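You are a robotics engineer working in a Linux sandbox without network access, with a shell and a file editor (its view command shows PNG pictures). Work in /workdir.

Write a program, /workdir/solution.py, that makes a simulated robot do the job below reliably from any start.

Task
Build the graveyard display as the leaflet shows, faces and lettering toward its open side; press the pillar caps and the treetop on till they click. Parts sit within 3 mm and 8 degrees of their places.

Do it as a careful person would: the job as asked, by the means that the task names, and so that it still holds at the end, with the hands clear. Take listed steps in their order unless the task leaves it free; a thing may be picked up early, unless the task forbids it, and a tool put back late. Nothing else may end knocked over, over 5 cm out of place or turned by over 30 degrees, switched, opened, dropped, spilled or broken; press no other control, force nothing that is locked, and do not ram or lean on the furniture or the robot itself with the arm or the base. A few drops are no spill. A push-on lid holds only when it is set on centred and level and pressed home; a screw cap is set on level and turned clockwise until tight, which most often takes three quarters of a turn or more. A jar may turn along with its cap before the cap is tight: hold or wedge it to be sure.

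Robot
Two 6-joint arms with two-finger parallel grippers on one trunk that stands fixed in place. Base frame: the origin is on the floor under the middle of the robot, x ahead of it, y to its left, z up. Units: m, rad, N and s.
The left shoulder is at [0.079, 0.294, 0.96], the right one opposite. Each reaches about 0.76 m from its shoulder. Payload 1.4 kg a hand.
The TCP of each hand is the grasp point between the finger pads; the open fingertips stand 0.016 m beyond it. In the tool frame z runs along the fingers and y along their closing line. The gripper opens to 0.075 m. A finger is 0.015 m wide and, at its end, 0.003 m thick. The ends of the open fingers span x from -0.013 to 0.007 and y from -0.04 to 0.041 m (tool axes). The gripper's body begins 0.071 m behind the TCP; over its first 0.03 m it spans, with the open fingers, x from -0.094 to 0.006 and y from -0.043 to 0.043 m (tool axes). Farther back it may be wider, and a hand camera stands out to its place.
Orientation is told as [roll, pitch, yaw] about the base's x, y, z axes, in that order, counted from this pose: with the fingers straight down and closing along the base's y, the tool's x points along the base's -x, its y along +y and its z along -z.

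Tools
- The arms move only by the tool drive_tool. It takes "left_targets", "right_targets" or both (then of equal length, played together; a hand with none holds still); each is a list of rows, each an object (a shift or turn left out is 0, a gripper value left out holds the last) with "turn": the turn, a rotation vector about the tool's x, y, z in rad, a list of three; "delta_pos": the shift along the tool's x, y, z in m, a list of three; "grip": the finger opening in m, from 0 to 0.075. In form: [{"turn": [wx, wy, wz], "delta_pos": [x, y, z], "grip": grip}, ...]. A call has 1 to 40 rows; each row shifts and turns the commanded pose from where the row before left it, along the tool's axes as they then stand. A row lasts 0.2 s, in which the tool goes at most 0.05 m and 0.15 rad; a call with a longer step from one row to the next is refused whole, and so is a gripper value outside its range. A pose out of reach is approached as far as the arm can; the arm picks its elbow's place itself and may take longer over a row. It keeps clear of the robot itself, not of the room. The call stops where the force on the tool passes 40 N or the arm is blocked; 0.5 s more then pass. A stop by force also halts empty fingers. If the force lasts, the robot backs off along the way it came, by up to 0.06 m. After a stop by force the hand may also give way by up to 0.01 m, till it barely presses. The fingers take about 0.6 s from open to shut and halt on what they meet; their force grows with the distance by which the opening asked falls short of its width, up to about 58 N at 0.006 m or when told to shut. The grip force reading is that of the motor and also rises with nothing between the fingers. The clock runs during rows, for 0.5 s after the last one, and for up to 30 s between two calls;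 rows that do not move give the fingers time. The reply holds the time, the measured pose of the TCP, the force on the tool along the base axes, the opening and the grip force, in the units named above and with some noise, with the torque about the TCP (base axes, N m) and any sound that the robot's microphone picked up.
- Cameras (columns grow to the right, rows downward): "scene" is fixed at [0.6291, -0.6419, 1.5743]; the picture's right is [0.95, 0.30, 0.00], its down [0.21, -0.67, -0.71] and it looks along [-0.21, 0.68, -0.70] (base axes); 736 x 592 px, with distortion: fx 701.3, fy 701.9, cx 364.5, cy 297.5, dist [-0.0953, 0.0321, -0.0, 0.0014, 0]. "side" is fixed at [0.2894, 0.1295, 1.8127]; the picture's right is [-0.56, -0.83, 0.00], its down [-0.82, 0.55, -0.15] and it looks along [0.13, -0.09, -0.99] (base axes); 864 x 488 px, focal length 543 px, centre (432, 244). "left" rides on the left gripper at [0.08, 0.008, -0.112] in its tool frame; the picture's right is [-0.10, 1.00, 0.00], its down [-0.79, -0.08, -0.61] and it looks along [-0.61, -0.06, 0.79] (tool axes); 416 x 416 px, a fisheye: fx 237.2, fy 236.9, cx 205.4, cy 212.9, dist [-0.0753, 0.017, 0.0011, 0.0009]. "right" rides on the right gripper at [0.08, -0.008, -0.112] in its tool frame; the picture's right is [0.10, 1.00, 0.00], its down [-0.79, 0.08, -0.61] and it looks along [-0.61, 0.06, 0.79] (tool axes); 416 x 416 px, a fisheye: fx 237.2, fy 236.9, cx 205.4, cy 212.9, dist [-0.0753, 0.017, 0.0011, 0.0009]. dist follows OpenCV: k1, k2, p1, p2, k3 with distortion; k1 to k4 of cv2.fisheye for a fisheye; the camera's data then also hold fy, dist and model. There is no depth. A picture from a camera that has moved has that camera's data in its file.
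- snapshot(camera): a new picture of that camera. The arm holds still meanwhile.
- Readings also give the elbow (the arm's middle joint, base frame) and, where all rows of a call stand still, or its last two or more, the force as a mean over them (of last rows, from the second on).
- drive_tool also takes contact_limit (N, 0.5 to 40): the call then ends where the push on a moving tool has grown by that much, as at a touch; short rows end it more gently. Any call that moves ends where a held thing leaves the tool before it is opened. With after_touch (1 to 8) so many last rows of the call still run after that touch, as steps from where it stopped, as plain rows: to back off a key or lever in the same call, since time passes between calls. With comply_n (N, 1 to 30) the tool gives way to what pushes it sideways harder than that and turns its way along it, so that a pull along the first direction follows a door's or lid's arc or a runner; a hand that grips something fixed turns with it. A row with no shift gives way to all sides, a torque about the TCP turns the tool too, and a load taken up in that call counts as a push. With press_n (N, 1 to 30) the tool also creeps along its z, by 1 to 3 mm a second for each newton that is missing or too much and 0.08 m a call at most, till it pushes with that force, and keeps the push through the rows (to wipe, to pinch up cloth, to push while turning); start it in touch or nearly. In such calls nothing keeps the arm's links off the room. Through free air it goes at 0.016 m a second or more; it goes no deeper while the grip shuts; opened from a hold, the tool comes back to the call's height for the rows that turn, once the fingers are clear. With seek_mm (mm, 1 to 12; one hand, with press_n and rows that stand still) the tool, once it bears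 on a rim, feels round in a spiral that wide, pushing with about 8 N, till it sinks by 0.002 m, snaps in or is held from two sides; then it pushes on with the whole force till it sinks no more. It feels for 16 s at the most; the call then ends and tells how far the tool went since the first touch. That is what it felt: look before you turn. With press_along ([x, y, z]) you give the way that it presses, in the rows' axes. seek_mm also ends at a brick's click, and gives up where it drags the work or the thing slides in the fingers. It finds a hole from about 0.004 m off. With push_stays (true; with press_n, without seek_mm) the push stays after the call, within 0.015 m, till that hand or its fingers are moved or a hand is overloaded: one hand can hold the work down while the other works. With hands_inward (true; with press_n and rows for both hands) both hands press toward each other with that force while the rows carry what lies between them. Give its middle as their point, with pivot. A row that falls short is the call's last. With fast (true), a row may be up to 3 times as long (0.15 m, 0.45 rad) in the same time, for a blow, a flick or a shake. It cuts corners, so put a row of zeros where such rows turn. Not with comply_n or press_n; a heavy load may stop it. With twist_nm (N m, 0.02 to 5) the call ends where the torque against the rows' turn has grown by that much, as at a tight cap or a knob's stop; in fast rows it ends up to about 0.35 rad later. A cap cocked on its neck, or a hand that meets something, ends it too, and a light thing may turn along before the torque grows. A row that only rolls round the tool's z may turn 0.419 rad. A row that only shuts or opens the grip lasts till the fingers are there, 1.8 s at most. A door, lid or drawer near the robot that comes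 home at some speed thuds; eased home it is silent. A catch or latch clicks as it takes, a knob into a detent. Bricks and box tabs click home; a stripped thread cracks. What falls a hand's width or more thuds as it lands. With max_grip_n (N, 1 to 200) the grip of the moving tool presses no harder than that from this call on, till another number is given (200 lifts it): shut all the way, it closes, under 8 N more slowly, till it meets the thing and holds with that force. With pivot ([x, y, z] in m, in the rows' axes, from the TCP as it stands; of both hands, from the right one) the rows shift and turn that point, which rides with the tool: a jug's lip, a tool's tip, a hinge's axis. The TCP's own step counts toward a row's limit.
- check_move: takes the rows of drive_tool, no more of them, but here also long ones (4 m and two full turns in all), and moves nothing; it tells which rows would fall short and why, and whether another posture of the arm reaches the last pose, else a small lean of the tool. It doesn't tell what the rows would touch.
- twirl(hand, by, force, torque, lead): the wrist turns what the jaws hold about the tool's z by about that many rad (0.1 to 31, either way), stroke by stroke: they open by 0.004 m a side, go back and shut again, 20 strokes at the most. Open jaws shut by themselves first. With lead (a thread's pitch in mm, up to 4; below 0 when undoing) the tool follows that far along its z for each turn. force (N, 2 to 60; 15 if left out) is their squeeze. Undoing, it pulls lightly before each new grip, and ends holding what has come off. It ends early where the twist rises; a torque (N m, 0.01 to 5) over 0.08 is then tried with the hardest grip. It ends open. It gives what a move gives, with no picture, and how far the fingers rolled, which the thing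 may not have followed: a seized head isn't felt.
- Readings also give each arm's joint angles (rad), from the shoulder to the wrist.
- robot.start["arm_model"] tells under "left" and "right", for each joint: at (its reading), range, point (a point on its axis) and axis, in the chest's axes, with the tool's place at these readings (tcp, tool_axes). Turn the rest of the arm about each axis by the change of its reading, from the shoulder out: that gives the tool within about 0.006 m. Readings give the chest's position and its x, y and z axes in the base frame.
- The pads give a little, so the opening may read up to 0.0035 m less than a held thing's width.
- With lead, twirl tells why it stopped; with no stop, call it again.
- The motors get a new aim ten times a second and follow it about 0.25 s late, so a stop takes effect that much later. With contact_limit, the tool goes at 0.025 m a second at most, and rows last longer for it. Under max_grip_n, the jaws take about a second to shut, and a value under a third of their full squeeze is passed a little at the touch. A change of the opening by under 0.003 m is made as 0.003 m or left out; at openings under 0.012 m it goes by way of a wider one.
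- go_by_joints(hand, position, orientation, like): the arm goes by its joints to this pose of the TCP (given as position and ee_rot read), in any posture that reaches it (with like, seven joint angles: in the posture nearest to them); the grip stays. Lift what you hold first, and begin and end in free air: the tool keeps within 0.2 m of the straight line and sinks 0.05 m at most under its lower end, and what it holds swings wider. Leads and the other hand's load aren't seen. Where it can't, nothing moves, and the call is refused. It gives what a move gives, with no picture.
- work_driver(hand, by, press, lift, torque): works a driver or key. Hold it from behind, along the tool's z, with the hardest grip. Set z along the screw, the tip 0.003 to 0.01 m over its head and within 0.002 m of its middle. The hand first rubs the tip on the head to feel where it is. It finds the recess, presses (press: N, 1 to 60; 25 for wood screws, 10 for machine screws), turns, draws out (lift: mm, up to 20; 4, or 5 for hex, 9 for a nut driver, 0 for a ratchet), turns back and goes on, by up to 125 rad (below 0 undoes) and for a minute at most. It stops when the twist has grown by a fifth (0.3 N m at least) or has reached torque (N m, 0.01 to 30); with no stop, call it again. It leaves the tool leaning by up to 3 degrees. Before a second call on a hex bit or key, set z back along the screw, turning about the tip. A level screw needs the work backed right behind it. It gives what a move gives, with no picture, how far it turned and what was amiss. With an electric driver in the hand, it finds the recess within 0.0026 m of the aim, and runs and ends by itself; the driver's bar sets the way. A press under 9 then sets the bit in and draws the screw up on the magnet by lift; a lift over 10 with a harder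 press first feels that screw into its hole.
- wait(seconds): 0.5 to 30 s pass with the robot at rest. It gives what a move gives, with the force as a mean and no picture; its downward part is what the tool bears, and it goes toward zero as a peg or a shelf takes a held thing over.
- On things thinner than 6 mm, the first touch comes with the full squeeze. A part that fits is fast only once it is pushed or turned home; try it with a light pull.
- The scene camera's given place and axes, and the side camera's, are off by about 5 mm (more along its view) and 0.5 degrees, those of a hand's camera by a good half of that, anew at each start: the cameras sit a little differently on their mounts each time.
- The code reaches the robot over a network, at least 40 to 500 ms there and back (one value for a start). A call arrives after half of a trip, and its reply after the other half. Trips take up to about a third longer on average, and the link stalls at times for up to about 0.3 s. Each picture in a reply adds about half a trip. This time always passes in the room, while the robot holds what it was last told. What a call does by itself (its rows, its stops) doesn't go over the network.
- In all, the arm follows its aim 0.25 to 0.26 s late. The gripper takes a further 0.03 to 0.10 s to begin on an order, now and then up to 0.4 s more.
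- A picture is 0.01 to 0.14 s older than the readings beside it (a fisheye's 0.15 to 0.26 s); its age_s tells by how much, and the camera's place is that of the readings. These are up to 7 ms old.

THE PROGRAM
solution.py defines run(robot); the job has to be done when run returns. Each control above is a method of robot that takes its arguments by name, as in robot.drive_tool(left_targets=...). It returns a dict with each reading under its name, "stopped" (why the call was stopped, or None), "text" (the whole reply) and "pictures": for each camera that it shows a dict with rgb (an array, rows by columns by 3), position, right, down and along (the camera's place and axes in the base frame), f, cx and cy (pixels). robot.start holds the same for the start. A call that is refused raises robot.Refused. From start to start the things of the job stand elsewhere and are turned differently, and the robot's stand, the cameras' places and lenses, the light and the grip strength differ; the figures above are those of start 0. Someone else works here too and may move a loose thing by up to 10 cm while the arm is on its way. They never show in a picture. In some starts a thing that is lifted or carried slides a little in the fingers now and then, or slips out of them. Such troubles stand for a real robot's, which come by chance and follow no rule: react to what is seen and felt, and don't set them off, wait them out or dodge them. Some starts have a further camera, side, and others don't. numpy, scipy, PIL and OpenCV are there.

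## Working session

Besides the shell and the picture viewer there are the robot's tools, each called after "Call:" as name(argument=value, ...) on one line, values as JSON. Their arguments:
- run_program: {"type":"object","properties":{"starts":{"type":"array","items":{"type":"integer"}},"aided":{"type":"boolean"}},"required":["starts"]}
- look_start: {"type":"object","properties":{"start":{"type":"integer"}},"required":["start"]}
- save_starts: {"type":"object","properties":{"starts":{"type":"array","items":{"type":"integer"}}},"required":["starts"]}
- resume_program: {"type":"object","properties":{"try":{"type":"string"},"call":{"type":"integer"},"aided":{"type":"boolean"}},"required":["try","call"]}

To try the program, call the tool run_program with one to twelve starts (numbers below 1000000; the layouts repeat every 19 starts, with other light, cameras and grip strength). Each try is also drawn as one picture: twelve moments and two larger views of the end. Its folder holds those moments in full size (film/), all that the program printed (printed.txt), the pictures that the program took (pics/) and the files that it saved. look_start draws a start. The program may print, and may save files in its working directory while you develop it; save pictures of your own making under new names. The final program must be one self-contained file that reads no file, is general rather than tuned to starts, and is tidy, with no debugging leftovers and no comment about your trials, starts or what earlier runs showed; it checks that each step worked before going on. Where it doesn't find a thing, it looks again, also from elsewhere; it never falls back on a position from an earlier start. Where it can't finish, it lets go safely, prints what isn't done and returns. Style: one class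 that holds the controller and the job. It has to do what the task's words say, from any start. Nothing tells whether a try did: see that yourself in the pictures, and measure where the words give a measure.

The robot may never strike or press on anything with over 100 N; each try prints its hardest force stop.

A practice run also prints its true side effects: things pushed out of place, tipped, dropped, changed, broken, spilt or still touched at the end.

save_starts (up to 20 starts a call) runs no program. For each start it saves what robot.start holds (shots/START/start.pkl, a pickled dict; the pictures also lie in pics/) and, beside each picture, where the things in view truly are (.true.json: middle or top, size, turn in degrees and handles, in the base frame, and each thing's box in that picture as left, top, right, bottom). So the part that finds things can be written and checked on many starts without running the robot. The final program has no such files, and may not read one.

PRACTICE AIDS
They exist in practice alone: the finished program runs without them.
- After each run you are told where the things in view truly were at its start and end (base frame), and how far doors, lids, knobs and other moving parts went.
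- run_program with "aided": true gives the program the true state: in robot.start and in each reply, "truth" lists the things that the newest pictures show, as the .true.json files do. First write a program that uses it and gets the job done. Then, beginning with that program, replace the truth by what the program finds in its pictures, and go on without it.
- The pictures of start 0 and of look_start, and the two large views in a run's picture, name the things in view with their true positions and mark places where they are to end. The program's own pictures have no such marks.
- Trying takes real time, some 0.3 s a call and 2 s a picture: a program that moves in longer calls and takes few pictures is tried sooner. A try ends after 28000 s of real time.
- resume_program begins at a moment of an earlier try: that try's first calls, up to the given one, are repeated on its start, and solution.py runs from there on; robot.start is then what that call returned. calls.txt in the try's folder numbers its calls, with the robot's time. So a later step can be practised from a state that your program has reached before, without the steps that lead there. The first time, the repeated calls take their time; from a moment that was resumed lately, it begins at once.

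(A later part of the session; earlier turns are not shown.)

```bash
cd /workdir && cat src/a_geometry.py src/b_shapes.py src/b_things.py
```

```text
from collections import Counter
from itertools import islice, product
from types import SimpleNamespace as Record

import cv2
import numpy as np
from scipy.linalg import block_diag
from scipy.ndimage import maximum_filter
from scipy.sparse.csgraph import shortest_path
from scipy.spatial import ConvexHull
from scipy.spatial.transform import Rotation

cv2.setNumThreads(1)
MM = 0.001
DEG = np.pi / 180
UNITS = np.array([MM, MM, MM, DEG, DEG, DEG])
UP = np.array([0.0, 0.0, 1.0])


# ---------------------------------------------------------------- rigid motions

def turn(vector):
    return cv2.Rodrigues(np.asarray(vector, float))[0]


def turn_vector(matrix):
    return Rotation.from_matrix(matrix).as_rotvec()


def rot_x(a):
    c, s = np.cos(a), np.sin(a)
    return np.array([[1, 0, 0], [0, c, -s], [0, s, c]])


def rot_y(a):
    c, s = np.cos(a), np.sin(a)
    return np.array([[c, 0, s], [0, 1, 0], [-s, 0, c]])


def rot_z(a):
    c, s = np.cos(a), np.sin(a)
    return np.array([[c, -s, 0], [s, c, 0], [0, 0, 1]])


def pose(position=(0, 0, 0), rotation=None):
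    out = np.eye(4)
    out[:3, 3] = position
    if rotation is not None:
        out[:3, :3] = rotation
    return out


def inverse(a):
    return pose(-a[:3, :3].T @ a[:3, 3], a[:3, :3].T)


def apply(a, points):
    return np.asarray(points) @ a[:3, :3].T + a[:3, 3]


def nudged(a, step):
    """The pose shifted by step[:3] and turned about its own origin by step[3:], in outer axes."""
    return pose(a[:3, 3] + step[:3], turn(step[3:]) @ a[:3, :3])


def difference(a, b):
    """The step that nudges b into a."""
    return np.r_[a[:3, 3] - b[:3, 3], turn_vector(a[:3, :3] @ b[:3, :3].T)]


def shifted(a, shift):
    return pose(a[:3, 3] + shift, a[:3, :3])


def turned_about(a, point, vector):
    rotation = turn(vector)
    return pose(point + rotation @ (a[:3, 3] - point), rotation @ a[:3, :3])


def least_turn(start, end):
    """The rotation vector that takes one direction to another."""
    axis = np.cross(start, end)
    return np.arctan2(norm(axis), np.dot(start, end)) * (axis / norm(axis) if norm(axis) > 1e-9 else np.array([1.0, 0, 0]))


def skew(v):
    return np.array([[0, -v[2], v[1]], [v[2], 0, -v[0]], [-v[1], v[0], 0]])


def norm(v):
    return float(np.linalg.norm(v))


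def wrap(angle, period=2 * np.pi):
    return (angle + period / 2) % period - period / 2


def yaw_of(a):
    return np.arctan2(a[1, 0] - a[0, 1], a[0, 0] + a[1, 1])


def lean_of(a):
    return np.arccos(np.clip(a[2, 2], -1, 1))


# ---------------------------------------------------------------- models (sizes in mm)

# Tones of the paints, less the table's: logarithms of brightness, of red over green and of blue over green.
PAINTS = {
    "table": (0, 0, 0), "grass": (-0.56, -0.025, -0.435), "bare": (-0.6, 0.28, -0.35), "peg": (-0.1, 0.26, -0.36),
    "label": (0.32, 0.16, -0.21), "text": (-0.1, 0.17, -0.21), "stone": (-0.3, 0.105, -0.045),
    "groove": (-0.9, 0.1, -0.045), "ink": (-1.1, 0.12, -0.06), "writing": (-0.6, 0.1, -0.045),
    "iron": (-1.25, 0.13, -0.09), "bark": (-1.15, 0.27, -0.19), "soil": (-1.25, 0.18, -0.2),
    "moss": (-1.15, -0.085, -0.66), "orange": (-0.2, 0.78, -0.87), "yellow": (0.05, 0.24, -1.08),
    "stalk": (-0.9, 0.15, -0.62), "white": (0.25, 0.115, -0.06), "hair": (-0.8, 1.12, -0.14),
    "dress": (-0.95, 0.52, 0.67), "wood": (-0.05, 0.31, -0.38), "hand": (-1.15, 0.13, -0.08),
    "paper": (0.35, 0.13, -0.09), "other": (0, 0.13, -0.09),
}
PAINT_TONES = np.array(list(PAINTS.values()), np.float32)
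CLUTTER = list(PAINTS).index("paper")


def solid(points, paint, holes=()):
    """The convex hull of points, less the solids in holes."""
    points = np.asarray(points, float) * MM
    hull = ConvexHull(points)
    planes = hull.equations[np.sort(np.unique(np.round(hull.equations, 5), axis=0, return_index=True)[1])]
    corners = points[hull.vertices]
    outline = corners
    if np.ptp(points, axis=0).max() > 40 * MM and len(corners) <= 16:
        outline = np.concatenate([(corners[:, None] * k + corners * (1 - k)).reshape(-1, 3) for k in (0.25, 0.5)])
    return Record(normals=planes[:, :3], offsets=-planes[:, 3], corners=corners, outline=outline,
                  triangles=points[hull.simplices], paint=list(PAINTS).index(paint), holes=holes)


def moved(solids, place):
    out = []
    for part in solids:
        normals = part.normals @ place[:3, :3].T
        out.append(Record(normals=normals, offsets=part.offsets + normals @ place[:3, 3],
                          corners=apply(place, part.corners), outline=apply(place, part.outline),
                          triangles=apply(place, part.triangles), paint=part.paint,
                          holes=moved(part.holes, place)))
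    return out


def block(x, y, width, depth, low, high):
    return [(x + i * width / 2, y + j * depth / 2, z) for i in (-1, 1) for j in (-1, 1) for z in (low, high)]


def lathe(profile, x=0.0, y=0.0, sides=20):
    """Points of a body of revolution about z, from (radius, height) pairs."""
    angles = (np.arange(sides) + 0.5) * 2 * np.pi / sides
    grow = 2 / (1 + np.cos(np.pi / sides))
    return [(x + grow * r * np.cos(a), y + grow * r * np.sin(a), z) for r, z in profile for a in angles]


def egg(centre, radii, sides=12):
    rings = (np.arange(sides // 2) + 0.5) * 2 * np.pi / sides
    return np.array(lathe(zip(np.sin(rings), np.cos(rings)), sides=sides)) * np.multiply(radii, 1.02) + centre


def limb(start, end, start_radius, end_radius, sides=8):
    axis = np.subtract(end, start)
    onto = Rotation.align_vectors([axis], [UP])[0].as_matrix()
    profile = [(0.6 * start_radius, -0.6 * start_radius), (start_radius, 0), (end_radius, norm(axis)),
               (0.6 * end_radius, norm(axis) + 0.6 * end_radius)]
    return np.array(lathe(profile, sides=sides)) @ onto.T + start


def model(solids):
    """Solids gathered into one shape, with tables over all their faces."""
    normals, paints = [], []
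    for part in solids:
        for piece, sign in [(part, 1)] + [(hole, -1) for hole in part.holes]:
            piece.first = len(paints)
            normals.append(sign * piece.normals)
            paints += [piece.paint] * len(piece.normals)
    corners = np.concatenate([part.corners for part in solids])
    low, high = corners.min(0), corners.max(0)
    steps = np.linspace(0, 1, 5 if norm(high - low) > 0.1 else 2)
    frame = low + (high - low) * np.stack(np.meshgrid(steps, steps, steps), -1).reshape(-1, 3)
    return Record(solids=solids, normals=np.concatenate(normals), paints=np.array(paints), low=low, high=high,
                  frame=frame, corners=corners, radius=norm(high - low) / 2, middle=(low + high) / 2)


def thinned(points, spacing):
    return points[np.unique(np.round(points / spacing), axis=0, return_index=True)[1]]


def skin(shape, spacing):
    """Points all over the outside of a shape."""
    points = [shape.corners]
    for triangle in np.concatenate([part.triangles for part in shape.solids]):
        count = int(np.ptp(triangle, axis=0).max() / (0.7 * spacing)) + 1
        if count > 1:
            i, j = np.triu_indices(count + 1)
            points.append(np.stack([i, j - i, count - j], 1) @ triangle / count)
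    return thinned(np.concatenate(points), spacing)


def dotted(shape, count):
    """Dots spread evenly over the outside of a shape, each with its paint and its patch's area as a normal."""
    triangles = np.concatenate([part.triangles for part in shape.solids])
    owners = np.repeat(np.arange(len(shape.solids)), [len(part.triangles) for part in shape.solids])
    normals = np.cross(triangles[:, 1] - triangles[:, 0], triangles[:, 2] - triangles[:, 0]) / 2
    areas = np.linalg.norm(normals, axis=1)
    chosen = np.searchsorted(np.cumsum(areas), (np.arange(count) + 0.5) / count * areas.sum())
    a, b = np.outer([0.7549, 0.5698], np.arange(count) + 0.5) % 1
    points = np.einsum("kn,nkj->nj", [1 - np.sqrt(a), np.sqrt(a) * b, np.sqrt(a) * (1 - b)], triangles[chosen])
    normals, owners = normals[chosen] / areas[chosen, None], owners[chosen]
    middles = np.array([part.corners.mean(0) for part in shape.solids])
    normals *= np.sign(np.sum(normals * (points - middles[owners]), 1))[:, None]
    paints = np.array([part.paint for part in shape.solids])[owners]
    for hole in [hole for part in shape.solids for hole in part.holes]:
        paints[depth_outside([hole], points) < 0] = hole.paint
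    kept = depth_outside(shape.solids, points + 1e-5 * normals) > 0
    return Record(points=points[kept].T.astype(np.float32), paints=paints[kept], middle=shape.middle,
                  normals=(normals[kept].T * areas.sum() / count).astype(np.float32))


def depth_outside(solids, points):
    """How far each point lies outside the nearest of the solids (a little less near their edges)."""
    return np.min([(part.normals @ points.T - part.offsets[:, None]).max(0) for part in solids], 0)


PEGS = np.array([(-38, -2), (-36, -42), (6, -46), (42, -6)])


def plinth_shape():
    pockets = [block(i * 68, j * 68, 18.8, 18.8, 4, 18) for i in (-1, 1) for j in (-1, 1)]
    pockets += [block(4, 38, 31, 10.8, 4, 18), block(42, 38, 13, 8.8, 4, 18), block(4, 4, 25.2, 33.2, 4, 18),
                lathe([(8.5, 4), (8.5, 18)], -36, 36)]
    return model([solid(block(0, 0, 168, 168, 0, 16), "grass", [solid(pocket, "bare") for pocket in pockets]),
                  solid(block(0, -74, 84.3, 13.3, 15, 16.3), "label"), solid(block(0, -74, 77, 5.5, 15, 16.35), "text")]
                 + [solid(lathe([(2.7, 15), (2.7, 25.2), (2, 27)], x, y, 12), "peg") for x, y in PEGS])


def pillar_shape():
    grooves = [solid(block(s * 10.1, 0, 10, 5.2, 11.8, 70), "groove") for s in (-1, 1)]
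    grooves += [solid(block(0, s * 10.1, 5.2, 10, 11.8, 70), "groove") for s in (-1, 1)]
    return model([solid(block(0, 0, 18, 18, 0, 10.6), "stone"),
                  solid(block(0, 0, 17.7, 17.7, 9.6, 57.2), "stone", grooves),
                  solid(lathe([(4.3, 56), (4.3, 61.3), (1.9, 64.3)], sides=10), "stone")])


def cap_shape():
    return model([solid(lathe([(11.5, 0), (11.7, 5), (11.3, 7.4), (3, 8.8)], sides=16), "stone",
                        [solid(lathe([(4.2, -3), (4.2, 7)], sides=10), "groove")]),
                  solid(egg((0, 0, 16), (6.65, 6.65, 6.5)), "stone")])


def headstone_shape():
    outline = [(15 * np.cos(a), 39.7 + 14.9 * np.sin(a)) for a in np.linspace(0, np.pi, 9)] + [(15, 0), (-15, 0)]
    return model([solid([(x, y, z) for x, z in outline for y in (-5, 5)], "stone"),
                  solid(block(0, -5, 21, 0.2, 37.3, 44.4), "writing")])


def cross_shape():
    return model([solid(block(0, 0, 12, 8, 0, 57.5), "stone"), solid(block(0, 0, 28, 8, 37, 46), "stone")])


def trunk_shape():
    return model([solid(lathe([(7.6, 0), (7.6, 13.6), (6, 61.4)], sides=14), "bark"),
                  solid(lathe([(2.8, 60), (2.8, 68.3), (0.8, 71)], sides=10), "bark")])


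def treetop_shape():
    boughs = [[(-3.7, 1.2, 13.5), (-9.6, 7.8, 28.4), (-9.8, 10.3, 33.9), (-16.3, 12, 47.2)],
              [(5.9, 4.1, 16.9), (11.4, 6.1, 26.4), (15.5, 6.4, 35.1), (20.3, 10.3, 42.7)],
              [(0.6, -3.9, 15.7), (1.4, -9.7, 23.1), (-1.4, -12.9, 33.5), (0.5, -19.4, 41.5)]]
    twigs = [[(-10.5, 5.4, 25.8), (-17.3, 2.4, 28.9), (-21.9, 1, 35.7)], [(-10, 9, 32.6), (-4.8, 10.2, 38.4), (0.7, 12, 47.8)],
             [(14.8, 5, 31.9), (11.5, 0, 39.9), (11.4, -3.3, 47.8)], [(-1.5, -11.9, 35), (-3.7, -8.6, 39), (-7.1, -5, 48.4)],
             [(0.1, -9.5, 24.7), (8.7, -15.7, 28.7), (12.5, -19, 35.3)]]
    solids = [solid(lathe([(8.2, 0), (8.5, 3.5), (8.4, 12.3), (3.6, 20.6)], sides=14), "bark",
                    [solid(lathe([(3.8, -3), (3.8, 10)], sides=10), "soil")])]
    for lines, radii in ((boughs, (3.2, 2.7, 1.95, 0.95)), (twigs, (1.6, 1.2, 0.55))):
        solids += [solid(limb(line[i], line[i + 1], radii[i], radii[i + 1], 6), "bark")
                   for line in lines for i in range(len(line) - 1)]
    return model(solids)


def mound_shape():
    moss = np.array(lathe([(1, 20.5), (1, 24), (0.71, 26.5)], sides=12)) * (12, 16.1, 1)
    return model([solid(block(0, 0, 23.8, 32, 0, 21.5), "soil"), solid(moss, "moss")])


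def pumpkin_shape(paint, radii, height, top):
    profile = zip(radii, np.array([0, 0.13, 0.36, 0.6, 0.85, 1]) * height)
    return model([solid(lathe(profile, sides=14), paint),
                  solid(lathe([(2.6, height - 2), (1.6, top)], sides=6), "stalk")])


def ghost_shape():
    sheet = solid(lathe([(11.8, 0), (9.7, 27), (8.8, 33), (6.5, 37), (3.5, 39)], sides=16), "white")
    eyes = [solid(egg((s * 3.85, -8.3, 28.9), (1.7, 1.2, 2.2), 6), "ink") for s in (-1, 1)]
    return model([sheet, solid(egg((0, -9.5, 21.9), (1.8, 1.2, 2.5), 6), "ink")] + eyes)


def doll_shape():
    solids = [solid(lathe([(11, 0), (11.5, 3), (10.4, 11), (7.3, 20.5)], sides=14), "dress"),
              solid(egg((0, -0.2, 32.1), (10.5, 10.5, 10.5)), "white"),
              solid(egg((0, 0, 0), (13.3, 12.8, 9.1)) @ rot_x(-0.75).T + (0, 4.5, 35.9), "hair"),
              solid(lathe([(10.5, 21), (9.5, 24)], sides=10), "white"),
              solid(egg((0, -10.6, 32.9), (1.5, 1, 1.3), 6), "hair")]
    for s in (-1, 1):
        solids += [solid(limb((s * 9.6, -1.4, 17.7), (s * 10.5, -7.4, 9.4), 2.3, 2.3, 6), "white"),
                   solid(limb((s * 5.8, -6, 4.2), (s * 7.9, -16, 3.9), 3.1, 3.1, 6), "white"),
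                   solid(egg((s * 8, -17, 4.6), (3.1, 2.6, 4.6), 6), "ink"),
                   solid(egg((s * 3.9, -9, 35.3), (1.3, 1, 1.3), 6), "ink")]
    return model(solids)


def fence_shape():
    solids = [solid(block(s * 59.7, 0, 5.6, 3.6, 0, 44), "iron") for s in (-1, 1)]
    solids += [solid(block(0, 0, 123, 4, low, high), "iron") for low, high in ((4, 8), (30, 33.3))]
    for x in np.arange(-5, 6) * 9.83:
        solids += [solid(block(x, 0, 1.9, 1.9, 4, 39.2), "iron"),
                   solid(block(x, 0, 3.9, 1.9, 39, 39.2) + [(x, 0, 44)], "iron")]
    return model(solids)


def rack_shape():
    slots = [solid(block(0, k * 38.2, 128, 5.6, 4, 30), "bare") for k in (-1, 0, 1)]
    return model([solid(block(0, 0, 142.6, 107.4, 0, 14.6), "wood", slots)])


def stand_shape():
    slots = [block(-51.9, 0, 31.4, 11, 4, 30), block(7.5, 0, 14, 9, 4, 30), lathe([(8.7, 4), (8.7, 30)], 61.8, 0, 14)]
    return model([solid(block(0, 0, 156, 40, 0, 13), "wood", [solid(slot, "bare") for slot in slots])])


def leaflet_shape(x=0.0, y=0.0):
    """A leaning card on its easel, from the middle of its foot."""
    card = [(x + i * 210, y + j + 99 * k, 280 * k) for i in (-1, 1) for j in (0, 3) for k in (0, 1)]
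    return model([solid(card, "paper"), solid(block(x, y + 68, 420, 130, 0, 3) + card[1::2], "other")])


def bench_shape():
    """The table, the wall and the other kit, from the middle of the fence rack."""
    return model([solid(block(500, -2, 1250, 500, -30, 0), "table"), solid(block(500, 455, 2400, 400, -100, 900), "other"),
                  solid(block(533.5, -102.5, 47, 195, 0, 14), "wood"), solid(block(533, -125, 22, 130, 14, 32), "other"),
                  solid(lathe([(4, 14), (4, 95)], 533, -18, 6), "wood"), solid(egg((533, -18, 106), (19, 19, 23), 8), "other"),
                  solid(block(840, -95, 520, 270, 0, 35), "other"), solid(block(840, -40, 400, 110, 0, 90), "other")]
                 + leaflet_shape(740, 110).solids)


def hand_shape(side, gap):
    """The two fingers and their slides, in the tool's frame."""
    def section(z, outer, far, inner):
        return [(x, y, z) for x in (6.3, far) for y in (inner, outer)]

    def slab(x0, x1, y0, y1, z0, z1):
        return [(x, y, z) for x in (x0, x1) for y in (y0, y1) for z in (z0, z1)]

    def finger(points, s):
        return solid([(x, side * s * (gap / MM / 2 + y), z) for x, y, z in points], "hand")

    solids = []
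    knuckle = section(-4.3, 5.3, -20.9, 0.6)
    for s, upper in ((1, section(-51.3, 24, -59.5, 3.2) + section(-70.7, 24.5, -75.5, 4.2)),
                     (-1, section(-55.1, 25.8, -62.6, 3.4) + section(-62.7, 25.3, -68.9, 3.8))):
        solids += [finger(section(15.5, 2.75, -4.8, 0.4) + section(9.3, 4.5, -10.9, 0.5) + knuckle, s),
                   finger(knuckle + upper, s)]
    return model(solids + [finger(slab(7, -12, -34.6, 5, -64.5, -70.7), 1), finger(slab(7, -12, -34.6, -6, -70.7, -78), 1),
                           finger(slab(-80, 0, 4, 24.5, -70.7, -66.7), 1)])


PALM = model([solid(block(-40, 0, 96, 92, -99, -73), "hand"), solid(lathe([(33, -95), (33, -170)], -44, 0, 12), "hand")])


BEAM = model([solid(block(60, 0, 270, 900, 815, 900), "hand"), solid(lathe([(45, 900), (45, 1900)], 10, 0, 8), "hand")])
BENCH = bench_shape()
FURNITURE = model(bench_shape().solids[1:])
OPEN_TABLE = model([solid(block(700, 0, 1000, 2000, 710, 740), "table")])
TABLE = 0.74
ROUND = 24
X, Y, Z = np.eye(3)


def make_kind(name, shape, turns, pinches=(), rests=(), rights=0, bulk=None, rough=0.2, face=()):
    """turns: in how many yaws it looks the same. pinches: middle, yaw of the closing line (None for any) and width.

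    rests: what points up when it lies on the table. rights: from what lean, in degrees, it falls upright.
    face: marks that tell its front, as dark spots, plain spots beside them, their normal and their contrast."""
    return Record(name=name, shape=shape, turns=turns, pinches=pinches, rights=rights, bulk=bulk or shape, grasps=None,
                  rough=rough * MM, face=face,
                  rests=[np.array(up) / norm(up) for up in (Z, *rests)], points=skin(bulk or shape, 0.006),
                  dots=dotted(shape, 240 if shape.radius < 0.06 else 900))


def upright_pinches(heights, yaw, width):
    return [((0, 0, z), yaw, width) for z in heights]


KINDS = {kind.name: kind for kind in [
    make_kind("plinth", plinth_shape(), 1, [((*(a + b) / 2, 23.5), np.arctan2(*(b - a)[::-1]) / DEG, norm(b - a) + 5.4)
                                            for a, b in zip(PEGS, PEGS[1:])], rough=0.08),
    make_kind("rack", rack_shape(), 2), make_kind("stand", stand_shape(), 1), make_kind("leaflet", leaflet_shape(), 1),
    make_kind("yellow pumpkin", pumpkin_shape("yellow", (7.5, 9.8, 11.3, 11.2, 9.2, 5), 18.3, 23.6), ROUND,
              upright_pinches([8], None, 23), [X, (1, 0, -1)], 20, rough=0.4),
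    make_kind("orange pumpkin", pumpkin_shape("orange", (8, 12.3, 14.7, 14.6, 12, 5), 23.5, 28.8), ROUND,
              upright_pinches([11], None, 30), [X, (1, 0, -1)], 20, rough=0.4),
    make_kind("mound", mound_shape(), 2, upright_pinches([10, 18.5], 0, 24) + upright_pinches([10, 18.5], 90, 32),
              [X, Y, -Z], 20, rough=0.3),
    make_kind("cross", cross_shape(), 2, upright_pinches([26, 41, 51], 90, 8) + upright_pinches([26, 53], 0, 12)
              + upright_pinches([41.5], 0, 28), [Y]),
    make_kind("headstone", headstone_shape(), 1, upright_pinches([28, 42], 90, 10) + upright_pinches([22, 34], 0, 30),
              [X, -X, Y, -Y], face=[([(x, -5, z) for x in np.arange(-9, 10, 1.5) for z in (38.5, 41, 43.5)],
                                     [(x, -5, z) for x in np.arange(-8, 9, 2) for z in (21, 24, 47.5)], -Y, 0.16)]),
    make_kind("doll", doll_shape(), 1, upright_pinches([15.5], None, 22), [X, -X, -Y, (0, 1, 0.2)],
              bulk=model([solid(lathe([(11.5, 0), (11.5, 20), (10, 38), (5, 45)], sides=16), "dress"),
                          solid(block(0, -10, 21, 16, 0, 7), "white")]), rough=0.5),
    make_kind("ghost", ghost_shape(), 1, upright_pinches([12, 20], None, 22), [X, -X, Y, -Y], rough=0.4,
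              face=[([(x, y, z)], [(0.9 * x, 0.9 * y, z + 4.5), (x, y, z - 4.5), (x - 3.8, y + 1, z), (x + 3.8, y + 1, z)],
                     np.array([x, y, 2]) / norm([x, y, 2]), 0.6)
                    for x, y, z in ((-3.85, -8.9, 28.9), (3.85, -8.9, 28.9), (0, -10.3, 21.9))]),
    make_kind("trunk", trunk_shape(), ROUND, upright_pinches([26, 40, 54], None, 14), [X]),
    make_kind("pillar", pillar_shape(), 4, upright_pinches([24, 37, 49], 0, 18), [X]),
    make_kind("fence", fence_shape(), 2, [((x, 0, z), 90, 4) for x in (0, -30, 30) for z in (32, 38)], [Y],
              bulk=model([solid(block(0, 0, 125, 4, 0, 44), "iron")]), rough=0.12),
    make_kind("cap", cap_shape(), ROUND, upright_pinches([7], None, 23.4), [X, (0.9, 0, -0.42)], 30),
    make_kind("treetop", treetop_shape(), 1, upright_pinches([6], None, 17),
              [(-0.06, -0.99, 0.1), (0.89, 0.44, 0.1), (-0.8, 0.6, 0.1)], rough=0.4)]}


def make_seat(name, kind, x, y, z, depth, yaw=0, on=(), base="plinth"):
    """A place for a part on a base: how deep the part goes in, and the seats whose parts carry it."""
    return Record(name=name, kind=KINDS[kind], place=pose(np.array([x, y, z]) * MM, rot_z(yaw * DEG)),
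                  depth=depth * MM, on=on, base=base, clicks=kind in ("cap", "treetop"))


CORNERS = {"back left": (-68, 68), "back right": (68, 68), "front left": (-68, -68), "front right": (68, -68)}
SEATS = [make_seat(kind, kind, x, y, z, 12 if z == 4 else 11) for kind, x, y, z in (
    ("yellow pumpkin", -36, -42, 16), ("orange pumpkin", 42, -6, 16), ("mound", 4, 4, 4), ("cross", 42, 38, 4),
    ("headstone", 4, 38, 4), ("doll", 6, -46, 16), ("ghost", -38, -2, 16), ("trunk", -36, 36, 4))]
SEATS += [make_seat(corner + " pillar", "pillar", x, y, 4, 12) for corner, (x, y) in CORNERS.items()]
SEATS += [make_seat("back fence", "fence", 0, 68, 16, 45.5, 0, ("back left pillar", "back right pillar")),
          make_seat("left fence", "fence", -68, 0, 16, 45.5, 90, ("front left pillar", "back left pillar")),
          make_seat("right fence", "fence", 68, 0, 16, 45.5, 90, ("front right pillar", "back right pillar"))]
SEATS += [make_seat(corner + " cap", "cap", x, y, 61.5, 7.2, 0, (corner + " pillar",)) for corner, (x, y) in CORNERS.items()]
SEATS += [make_seat("treetop", "treetop", -36, 36, 65.4, 9.6, 0, ("trunk",))]

SLOTS = [make_seat(f"slot {k + 2}", "fence", 0, k * 38.2, 4, 10.6, base="rack") for k in (-1, 0, 1)]
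SLOTS += [make_seat(kind + " slot", kind, x, 0, 4, 9, base="stand") for kind, x in (("headstone", -51.9), ("cross", 7.5), ("trunk", 61.8))]

STAND_ON_BENCH = pose((0.3885, 0.003, 0))
LANDMARKS = dotted(model([solid(block(215, -85, 680, 330, -1, 0), "table"), BENCH.solids[2]] + KINDS["rack"].shape.solids
                         + moved(KINDS["stand"].shape.solids, STAND_ON_BENCH)), 2400)
LEAFLET_FOOT = dotted(model([solid([(i * 210, j + 35 * k, 99 * k) for i in (-1, 1) for j in (0, 1) for k in (0, 1)], "paper")]), 1500)
```

```bash
cd /workdir && cat src/c_vision.py src/c_vision2.py
```

```text
# ---------------------------------------------------------------- cameras

SUBPIXELS = np.array([[0.125, -0.375], [0.375, 0.125], [-0.125, 0.375], [-0.375, -0.125]])
LUMA = np.array([0.299, 0.587, 0.114], np.float32)
HUE_BLUR = 1.15
STRESS_HUE = (2.2 * np.eye(3) - 1.2 * LUMA).astype(np.float32)


def project(lens, x, y, z):
    """Columns and rows of points given in the frame of a fisheye camera."""
    k = lens.dist
    radius = np.sqrt(x * x + y * y) + 1e-12
    angle = np.minimum(np.arctan2(radius, z), 1.7)
    a2 = angle * angle
    scale = angle * (1 + a2 * (k[0] + a2 * (k[1] + a2 * (k[2] + a2 * k[3])))) / radius
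    return lens.fx * x * scale + lens.cx, lens.fy * y * scale + lens.cy


def to_pixels(lens, points):
    return np.stack(project(lens, *np.moveaxis(points, -1, 0)), -1)


def to_rays(lens, pixels):
    """Unit rays, in the camera's frame, through pixels."""
    x, y = (pixels[..., 0] - lens.cx) / lens.fx, (pixels[..., 1] - lens.cy) / lens.fy
    k = lens.dist
    radius = np.hypot(x, y) + 1e-12
    angle = radius
    for _ in range(8):
        a2 = angle * angle
        angle = radius / (1 + a2 * (k[0] + a2 * (k[1] + a2 * (k[2] + a2 * k[3]))))
    return np.stack([np.sin(angle) * x / radius, np.sin(angle) * y / radius, np.cos(angle)], -1)


def make_lens(picture):
    height, width = picture["rgb"].shape[:2]
    lens = Record(fx=float(picture["f"]), fy=float(picture["fy"]), cx=float(picture["cx"]) - 0.5,
                  cy=float(picture["cy"]) - 0.5, dist=[float(k) for k in picture["dist"]], width=width, height=height,
                  blur=0.6)
    grid = np.stack(np.meshgrid(np.arange(width), np.arange(height)), -1)
    lens.centre_rays = to_rays(lens, grid).astype(np.float32)
    lens.rays = np.empty((3, 4, height, width), np.float32)
    for i, offset in enumerate(SUBPIXELS):
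        lens.rays[:, i] = np.moveaxis(to_rays(lens, grid + offset), -1, 0)
    along_u, along_v = np.gradient(lens.centre_rays, axis=1), np.gradient(lens.centre_rays, axis=0)
    area = np.sum(np.cross(along_u, along_v) * lens.centre_rays, -1, keepdims=True)
    lens.du = np.cross(along_v, lens.centre_rays) / area
    lens.dv = np.cross(lens.centre_rays, along_u) / area
    lens.usable = np.hypot(grid[..., 0] - lens.cx, grid[..., 1] - lens.cy) < 0.555 * width
    return lens


def given_pose(picture):
    u, _, vt = np.linalg.svd(np.array([picture["right"], picture["down"], picture["along"]], float).T)
    return pose(picture["position"], u @ vt)


def pixel_box(lens, points, margin, within=None):
    """Left, top, right and bottom of the pixels that points in the camera's frame cover, or None."""
    pixels = to_pixels(lens, points)
    within = within or (0, 0, lens.width, lens.height)
    low, high = pixels.min(0) - margin, pixels.max(0) + margin + 1
    box = (max(int(low[0]), within[0]), max(int(low[1]), within[1]),
           min(int(high[0]), within[2]), min(int(high[1]), within[3]))
    return box if box[2] > box[0] and box[3] > box[1] and points[:, 2].max() > 0.01 else None


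# ---------------------------------------------------------------- drawing models

def pierce(part, place, rays):
    """Nearness (1 / distance) at which rays enter and leave a convex solid; low bits hold the face."""
    normals = part.normals @ place[:3, :3].T
    gaps = part.offsets + normals @ place[:3, 3]
    gaps[np.abs(gaps) < 1e-7] = 1e-7
    order = np.argsort(gaps > 0, kind="stable").astype(np.int32)
    facing = int(np.sum(gaps < 0))
    nearness = (normals / gaps[:, None])[order].astype(np.float32) @ rays.reshape(3, -1)
    bits = nearness.view(np.int32)
    bits &= ~255
    bits |= order[:, None]
    shape = rays.shape[1:]
    enter = bits[:facing].min(0) if facing else np.zeros(bits.shape[1], np.int32)
    return enter.reshape(shape), np.maximum(bits[facing:].max(0), 0).reshape(shape)


def draw(lens, bodies, box, fine=True):
    """Nearness and face number (0 for none) that each subpixel in the box sees of the bodies."""
    samples = slice(0, 4 if fine else 1)
    size = (samples.stop, box[3] - box[1], box[2] - box[0])
    nearest, faces = np.zeros(size, np.int32), np.zeros(size, np.int32)
    first = 1
    for body in bodies:
        shape, place = body.shape, body.place
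        if pixel_box(lens, apply(place, shape.frame), 3, box):
            for part in shape.solids:
                own = pixel_box(lens, apply(place, part.outline), 1.5, box)
                if not own:
                    continue
                enter, leave = pierce(part, place, lens.rays[:, samples, own[1]:own[3], own[0]:own[2]])
                face = (enter & 255) + (first + part.first)
                for hole in part.holes:
                    cut = pixel_box(lens, apply(place, hole.outline), 1.5, own)
                    if cut:
                        start, end = pierce(hole, place, lens.rays[:, samples, cut[1]:cut[3], cut[0]:cut[2]])
                        area = np.s_[:, cut[1] - own[1]:cut[3] - own[1], cut[0] - own[0]:cut[2] - own[0]]
                        through = (start >= enter[area]) & (end < enter[area])
                        np.copyto(enter[area], end, where=through)
                        np.copyto(face[area], (end & 255) + (first + hole.first), where=through)
                area = np.s_[:, own[1] - box[1]:own[3] - box[1], own[0] - box[0]:own[2] - box[0]]
                seen = (enter > leave) & (enter > nearest[area])
                np.copyto(nearest[area], enter, where=seen)
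                np.copyto(faces[area], face, where=seen)
        first += len(shape.normals)
    return nearest.view(np.float32), faces


def blurred(image, sigma):
    return cv2.GaussianBlur(image, (0, 0), sigma, borderType=cv2.BORDER_REPLICATE)


def as_filmed(image, sigma):
    """The image as a camera with this blur gives it; cameras blur hue more than brightness."""
    hue = blurred(image, np.hypot(sigma, HUE_BLUR))
    return hue + (blurred(image @ LUMA, sigma) - hue @ LUMA)[..., None]


def smoothed(image, sigma):
    size = 2 * int(1.2 * sigma) + 1
    for _ in range(2):
        image = cv2.blur(image, (size, size), borderType=cv2.BORDER_REPLICATE)
    return image


def make_palette(bodies, view):
    """Starting colours of all faces: paint, lit from above, in the camera's cast."""
    up = view.pose[2, :3]
    owner = np.concatenate([[0]] + [np.full(len(b.shape.normals), i + 1) for i, b in enumerate(bodies)])
    paint = np.concatenate([[0]] + [b.shape.paints for b in bodies])
    rise = np.concatenate([[1.0]] + [b.shape.normals @ (b.place[:3, :3].T @ up) for b in bodies])
    return Record(owner=owner, group=owner * len(PAINTS) + paint, count=len(bodies) + 1,
                  base=(paint_colours(view.table)[paint] * (0.76 + 0.24 * rise[:, None])).astype(np.float32),
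                  shade=np.zeros(len(owner)), tint=np.zeros(((len(bodies) + 1) * len(PAINTS), 3)), light=None)


def imitate(image, usable, faces, palette, sigma, reach, rounds, freedom=1.0):
    """Paint the drawn faces so that they look like the image. Returns the painting and pixel weights.

    Faces get their own brightness, paints their own tint, every body a smooth field of light, and
    the background a smooth field of colour."""
    count, (height, width) = palette.count, faces.shape[1:]
    owners = palette.owner[faces]
    present = np.flatnonzero(np.bincount(owners.ravel(), minlength=count))
    cover = {k: (owners == k).mean(0, dtype=np.float32) for k in present}
    spread = {k: blurred(cover[k], sigma) for k in present}
    lookup = owners * (height * width) + np.arange(height * width).reshape(height, width)
    scale = 3.0 + 0.05 * blurred(image, 2.0).sum(-1) / 3
    fresh = palette.light is None
    if fresh:
        palette.light = np.ones((count, height, width), np.float32)
        pure = (spread[0] ** 6 if 0 in spread else 0) * usable + np.float32(1e-6)
        wide = smoothed(image * pure[..., None], 3 * reach) / smoothed(pure, 3 * reach)[..., None]
        palette.ground = ((smoothed(image * pure[..., None], reach) + 0.02 * wide)
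                          / (smoothed(pure, reach) + 0.02)[..., None])
    for step in range(rounds + 1):
        colours = palette.base * np.exp(palette.shade[:, None] + palette.tint[palette.group]).astype(np.float32)
        colours[0] = 0
        light = palette.light.ravel()[lookup]
        painting = (colours.take(faces, 0) * light[..., None]).mean(0)
        if 0 in cover:
            painting += cover[0][..., None] * palette.ground
        painting = as_filmed(painting, sigma)
        error = image - painting
        stressed = cv2.transform(error, STRESS_HUE)
        misfit = np.einsum("ijk,ijk->ij", stressed, stressed) / (3 * scale * scale)
        weight = usable / (1 + misfit / (40.0 if fresh and step < 2 else 6.0))
        if step == rounds:
            return Record(painting=painting, error=stressed, weight=weight / (scale * scale), misfit=misfit,
                          spread=spread)
        bright = painting.sum(-1) + 12
        ratio = np.clip(error.sum(-1) / bright, -0.7, 1.0)
        if 0 in cover:
            share = weight * spread[0] ** 2
            palette.ground += (smoothed(error * share[..., None], reach)
                               / (smoothed(share, reach) + 0.02)[..., None])
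        for k in present[present > 0]:
            share = weight * spread[k] ** 2
            if fresh and step == 0:
                change = np.sum(share * ratio * bright) / (np.sum(share * bright) + 1)
            else:
                change = 0.6 * smoothed(share * ratio, reach) / (smoothed(share, reach) + 0.05)
            palette.light[k] *= 1 + change
        if fresh and step == 0:
            continue
        seen, group = faces[0].ravel(), palette.group[faces[0]].ravel()
        share = (weight * bright / bright.mean()).ravel()
        stiff = 3.0 / freedom
        palette.shade += 0.6 * ((np.bincount(seen, share * ratio.ravel(), len(colours)) - stiff * palette.shade)
                                / (np.bincount(seen, share, len(colours)) + stiff))
        hue = ((error - ratio[..., None] * painting) * (3 / bright[..., None])).reshape(-1, 3)
        total = np.bincount(group, share, len(palette.tint))
        stiff = (5.0 + 0.15 * total) / freedom
        for c in range(3):
            palette.tint[:, c] += ((np.bincount(group, share * hue[:, c], len(total)) - stiff * palette.tint[:, c])
                                   / (total + stiff))


def pose_equations(lens, box, nearness, faces, palette, copy, index, origin):
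    """Normal equations for the nudge of one body that makes the painting more like the image."""
    kernel = np.ones((5, 5), np.uint8)
    own = palette.owner[faces] == index + 1
    mine = cv2.dilate(np.where(own, nearness, 0).max(0), kernel)
    others = cv2.dilate(np.where(own, 0, nearness).max(0), kernel)
    painting = cv2.transform(copy.painting, STRESS_HUE)
    slope_u = cv2.Sobel(painting, cv2.CV_32F, 1, 0, ksize=1, scale=0.5, borderType=cv2.BORDER_REPLICATE)
    slope_v = cv2.Sobel(painting, cv2.CV_32F, 0, 1, ksize=1, scale=0.5, borderType=cv2.BORDER_REPLICATE)
    sharp = np.einsum("ijk,ijk->ij", slope_u, slope_u) + np.einsum("ijk,ijk->ij", slope_v, slope_v)
    rows, columns = np.nonzero((mine > 0) & (mine >= others) & (sharp * copy.weight > 0.05))
    at = (rows + box[1], columns + box[0])
    near = mine[rows, columns, None]
    arm = lens.centre_rays[at] / near - origin
    pull = -(slope_u[rows, columns, :, None] * lens.du[at][:, None]
             + slope_v[rows, columns, :, None] * lens.dv[at][:, None]) * near[..., None]
    jacobian = np.concatenate([pull, np.cross(arm[:, None], pull)], -1).reshape(-1, 6)
    weighted = jacobian * np.repeat(copy.weight[rows, columns], 3)[:, None]
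    return weighted.T @ jacobian, weighted.T @ copy.error[rows, columns].ravel()


def match(view, bodies, box, levels):
    """Nudge the bodies that have a prior (mean pose and information) until their drawing fits the view.

    levels lists the extra blur of each round, in pixels. Each such body gets its evidence."""
    lens = view.lens
    area = np.s_[box[1]:box[3], box[0]:box[2]]
    sharp = view.image[area]
    usable = view.usable[area].astype(np.float32)
    palette = make_palette(bodies, view)
    for extra in levels:
        image = blurred(sharp, extra) if extra else sharp
        nearness, faces = draw(lens, bodies, box, fine=extra < 1.2)
        copy = imitate(image, usable, faces, palette, np.hypot(lens.blur, extra), 3.0 + 3 * extra,
                       3 if palette.light is None else 1, freedom=1 / (1 + extra * extra))
        for index, body in enumerate(bodies):
            if body.prior is None:
                continue
            normal, pull = pose_equations(lens, box, nearness, faces, palette, copy, index, body.place[:3, 3])
            trust = 0.05 / (1 + extra)
            keep = np.linalg.inv(np.eye(6) + 0.7 * trust * normal @ body.roughness(body.place))
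            information = 0.35 * trust * (keep @ normal + normal @ keep.T)
            body.evidence = Record(place=body.place, information=information, pull=trust * keep @ pull)
            mean, firmness = body.prior
            step = np.linalg.solve(information + firmness, body.evidence.pull + firmness @ difference(mean, body.place))
            limit = (1.5 + 1.5 * extra) * norm(body.place[:3, 3]) / lens.fx
            moved = norm(np.cross(step[:3], body.place[:3, 3])) / norm(body.place[:3, 3])
            body.place = nudged(body.place, step * min(1.0, limit / (moved + 0.5 * body.shape.radius * norm(step[3:]) + 1e-9)))
    copy.faces, copy.palette, copy.box = faces, palette, box
    return copy


def model_spread(thing, place):
    """Covariance of the error that a thing's imperfect model leaves in its fitted pose."""
    middle = apply(place, thing.shape.middle)
    rough, radius = thing.kind.rough, thing.shape.radius
    spread = np.diag([(0.8 * rough) ** 2] * 3 + [(2 * rough / radius) ** 2] * 3)
    spread[:3, :3] += np.outer(middle, middle) * (3 * rough / radius) ** 2
    if thing.kind.turns == ROUND:
        spread[3:, 3:] += np.outer(place[:3, 2], place[:3, 2]) * 100
    back = lever(place[:3, 3] - middle)
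    return back @ spread @ back.T


def sighting(origin, frame, place, information, pull=np.zeros(6)):
    """Evidence on a frame's pose as seen from origin, taken at a pose near the true one."""
    return Record(origin=origin, frame=frame, place=place, information=information, pull=pull)


# ---------------------------------------------------------------- telling things by their paint and outline

HUE_SPREADS = (np.hypot(0.018, 0.23 * np.linalg.norm(PAINT_TONES[:, 1:], axis=1))
               + 0.09 * np.maximum(-PAINT_TONES[:, 0] - 0.7, 0))
MARKS = np.array([paint in ("text", "groove", "ink", "writing", "iron", "bark") for paint in PAINTS], np.float32)
PLAIN = np.array([paint in ("table", "wood", "label") for paint in PAINTS], np.float32)


def tones_of(image):
    logs = np.log(blurred(image, 0.9) + 4)
    return np.stack([np.log(blurred(image @ LUMA, 0.6) + 4), logs[..., 0] - logs[..., 1], logs[..., 2] - logs[..., 1]], -1)


def table_tone(image, usable):
    """The tone of the table's top: the bluest of the large bright patches in a view of it."""
    tones = tones_of(image)[usable]
    tones = tones[tones[:, 0] > np.percentile(tones[:, 0], 35)]
    tone = tones[np.argsort(tones[:, 2] - tones[:, 1])[int(0.93 * len(tones))]]
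    for _ in range(5):
        tone = np.median(tones[np.linalg.norm(tones[:, 1:] - tone[1:], axis=1) < 0.04], 0)
    return tone


def paint_colours(table):
    """The colours of all paints in a camera that gives the table this tone."""
    tones = PAINT_TONES + table
    colours = np.exp(np.c_[tones[:, 1], np.zeros(len(tones)), tones[:, 2]])
    return colours * (np.exp(tones[:, 0]) / (colours @ LUMA))[:, None] - 4


def traits_of(image, table):
    """For each pixel: its tone less that of the table nearby, how much it looks like part of a thin dark mark,
    and how far an edge may have smeared its hue."""
    tones = tones_of(image) - table
    light = np.ascontiguousarray(tones[..., 0])
    dip = np.clip((cv2.morphologyEx(light, cv2.MORPH_BLACKHAT, np.ones((9, 9))) - 0.1) / 0.25, 0, 1)
    edge = blurred(cv2.morphologyEx(light, cv2.MORPH_GRADIENT, np.ones((3, 3))), 1.0)
    bare = ((np.hypot(tones[..., 1], tones[..., 2]) < 0.03) & (edge < 0.15) & (light > -1)).astype(np.float32)
    tones[..., 0] -= smoothed(light * bare, 14) / (smoothed(bare, 14) + 0.02)
    return np.dstack([tones, dip, 0.2 * np.maximum(edge - 0.08, 0)]).reshape(-1, 5).astype(np.float16)


def likeness(traits, paints, rise=1.0):
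    """How well pixels agree with paints on faces that look upward by rise: from 0 to 1."""
    traits = traits.astype(np.float32)
    off = traits[..., :3] - PAINT_TONES[paints]
    light = off[..., 0] - 0.27 * (rise - 1)
    distance = ((light * np.where(light > 0, 4.5, 2.4 + 4 * PLAIN[paints])) ** 2
                + (off[..., 1] ** 2 + off[..., 2] ** 2) / (HUE_SPREADS[paints] ** 2 + traits[..., 4] ** 2))
    alike = 1 / (1 + (distance / 6) ** 2)
    return alike + traits[..., 3] * (MARKS[paints] * (1 - alike) - PLAIN[paints] * alike)


def expect(view, bodies, afresh=True):
    """Note in a view how near the bodies are at each pixel, and how well they or the table account for it."""
    if afresh:
        view.explained = np.maximum(view.bare, np.float32(0.75))
        view.nearness = np.where(view.usable, np.float32(0), np.float32(1e3)).ravel()
    nearness, faces = (layer.ravel() for layer in draw(view.lens, bodies, (0, 0, view.lens.width, view.lens.height), False))
    pixels = np.flatnonzero(nearness > view.nearness)
    paints = np.concatenate([body.shape.paints for body in bodies])[faces[pixels] - 1]
    rises = np.concatenate([body.shape.normals @ (view.pose @ body.place)[2, :3] for body in bodies])[faces[pixels] - 1]
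    known = np.flatnonzero((paints > 0) & (paints < CLUTTER))
    fitting = np.where(paints >= CLUTTER, np.float32(0.75), np.float32(0))
    fitting[known] = likeness(view.traits[pixels[known]], paints[known], rises[known])
    view.explained[pixels] = np.maximum(fitting, view.bare[pixels])
    view.nearness[pixels] = nearness[pixels]


def glimpse(view, points):
    """The pixel numbers of points (x, y and z tables in the camera's frame), their distances, and which are in sight."""
    columns, rows = project(view.lens, *points)
    distances = np.sqrt(points[0] ** 2 + points[1] ** 2 + points[2] ** 2)
    inside = (columns > 0) & (columns < view.lens.width - 1) & (rows > 0) & (rows < view.lens.height - 1)
    pixels = np.where(inside, (rows + 0.5).astype(np.int32) * view.lens.width + (columns + 0.5).astype(np.int32), 0)
    return pixels, distances, inside & ((distances - 5 * MM) * view.nearness[pixels] < 1)


def support(views, dots, places):
    """For each pose of a shape: how many pixels it accounts for better than the known scene does, less those
    that it accounts for worse; how many it covers; and how many of these have its paint."""
    if len(places) * len(dots.paints) > 2e5:
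        return np.hstack([support(views, dots, half) for half in np.array_split(places, 2)])
    totals = np.zeros((3, len(places)))
    rises = places[:, 2, :3].astype(np.float32) @ (dots.normals / np.linalg.norm(dots.normals, axis=0))
    for view in views:
        seen = np.moveaxis((inverse(view.pose) @ places)[:, :3], 1, 0).astype(np.float32)
        points = seen[..., :3] @ dots.points + seen[..., 3:]
        facing = -np.sum(points * (seen[..., :3] @ dots.normals), 0)
        owners, numbers = np.nonzero(facing > 0)
        pixels, distances, clear = glimpse(view, points[:, owners, numbers])
        owners, numbers, pixels = owners[clear], numbers[clear], pixels[clear]
        areas = facing[owners, numbers] * view.lens.fx ** 2 / distances[clear] ** 3
        alike = likeness(view.traits[pixels], dots.paints[numbers], rises[owners, numbers])
        alike = np.where(dots.paints[numbers] >= CLUTTER, 0.75 * (1 - view.bare[pixels]), alike)
        explained = view.explained[pixels]
        for total, share in zip(totals, (alike - explained - 0.3 * (1 - alike) * (1 - explained), 1, alike)):
            total += np.bincount(owners, areas * share, len(places))
    return totals


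def climb(views, dots, places, spread, chance, tries=14, rounds=8):
    """Move each pose to where the views support it best, by shrinking random steps about the shape's middle.

    The first steps are random mixtures of the rows of spread."""
    for scale in np.geomspace(1, 0.15, rounds):
        steps = scale * chance.normal(size=(len(places), tries, len(spread))) @ spread
        steps[:, 0] = 0
        turns = Rotation.from_rotvec(steps[..., 3:].reshape(-1, 3)).as_matrix().reshape(len(places), tries, 3, 3)
        trials = np.repeat(places[:, None], tries, 1)
        trials[..., :3, :3] = turns @ trials[..., :3, :3]
        trials[..., :3, 3] += steps[..., :3] + (places[:, None, :3, :3] - trials[..., :3, :3]) @ dots.middle
        gains = support(views, dots, trials.reshape(-1, 4, 4))[0].reshape(len(places), tries)
        places = trials[np.arange(len(places)), gains.argmax(1)]
    return places


def sliding(shift, spin):
    """Steps on a level floor, of so many mm and degrees."""
    return tumbling(shift, spin)[[0, 1, 5]]


def tumbling(shift, spin):
    """Steps in all directions, of so many mm and degrees."""
    return np.diag(np.repeat([shift, spin], 3) * UNITS)


def best_of(views, dots, places, count):
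    """The poses that the views support best."""
    return places[np.argsort(-support(views, dots, places)[0])[:count]]


GROUND_RISE = 5 * MM
HEIGHT_CELLS = 200
SIGHT_STEPS = np.array([20, 30, 42, 56, 75, 100, 130, 170, 220]) * MM
SIDES = np.array([rot_z(yaw * DEG) @ rot_y(-40 * DEG) @ X for yaw in range(0, 360, 45)])
JITTERS = np.array([pose((x, y, 0)) for x, y in product((-1.8 * MM, 0, 1.8 * MM), repeat=2)])


def height_cells(points):
    cells = np.clip(((points[..., :2] + (0, 0.7)) / 0.007).astype(int), 0, HEIGHT_CELLS - 1)
    return cells[..., 0], cells[..., 1]


FACE_SPINS = np.array([pose(rotation=rot_z(spin)) for spin in np.arange(0, 360, 5) * DEG])


def face_evidence(view, kind, places):
    """For each pose of a thing: how much the view speaks for the marks of its face being where that pose has them."""
    evidence = np.zeros(len(places))
    seen = np.moveaxis((inverse(view.pose) @ places)[:, :3], 1, 0)
    for marks, plain, normal, contrast in kind.face:
        points = seen[..., :3] @ (np.r_[marks, plain].T * MM) + seen[..., 3:]
        pixels, distances, clear = glimpse(view, points)
        light = view.traits[pixels, 0].astype(float)
        darker = np.median(light[:, len(marks):], 1) - light[:, :len(marks)].mean(1)
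        facing = -np.sum(points[..., 0] * (seen[..., :3] @ normal), 0) / distances[:, 0]
        weight = clear.all(1) * np.clip(2 * facing - 0.4, 0, 1) * np.minimum(0.22 / distances[:, 0], 1) ** 2
        evidence += weight * np.clip(darker / contrast - 0.5, -0.5, 1) / len(kind.face)
    return evidence
```

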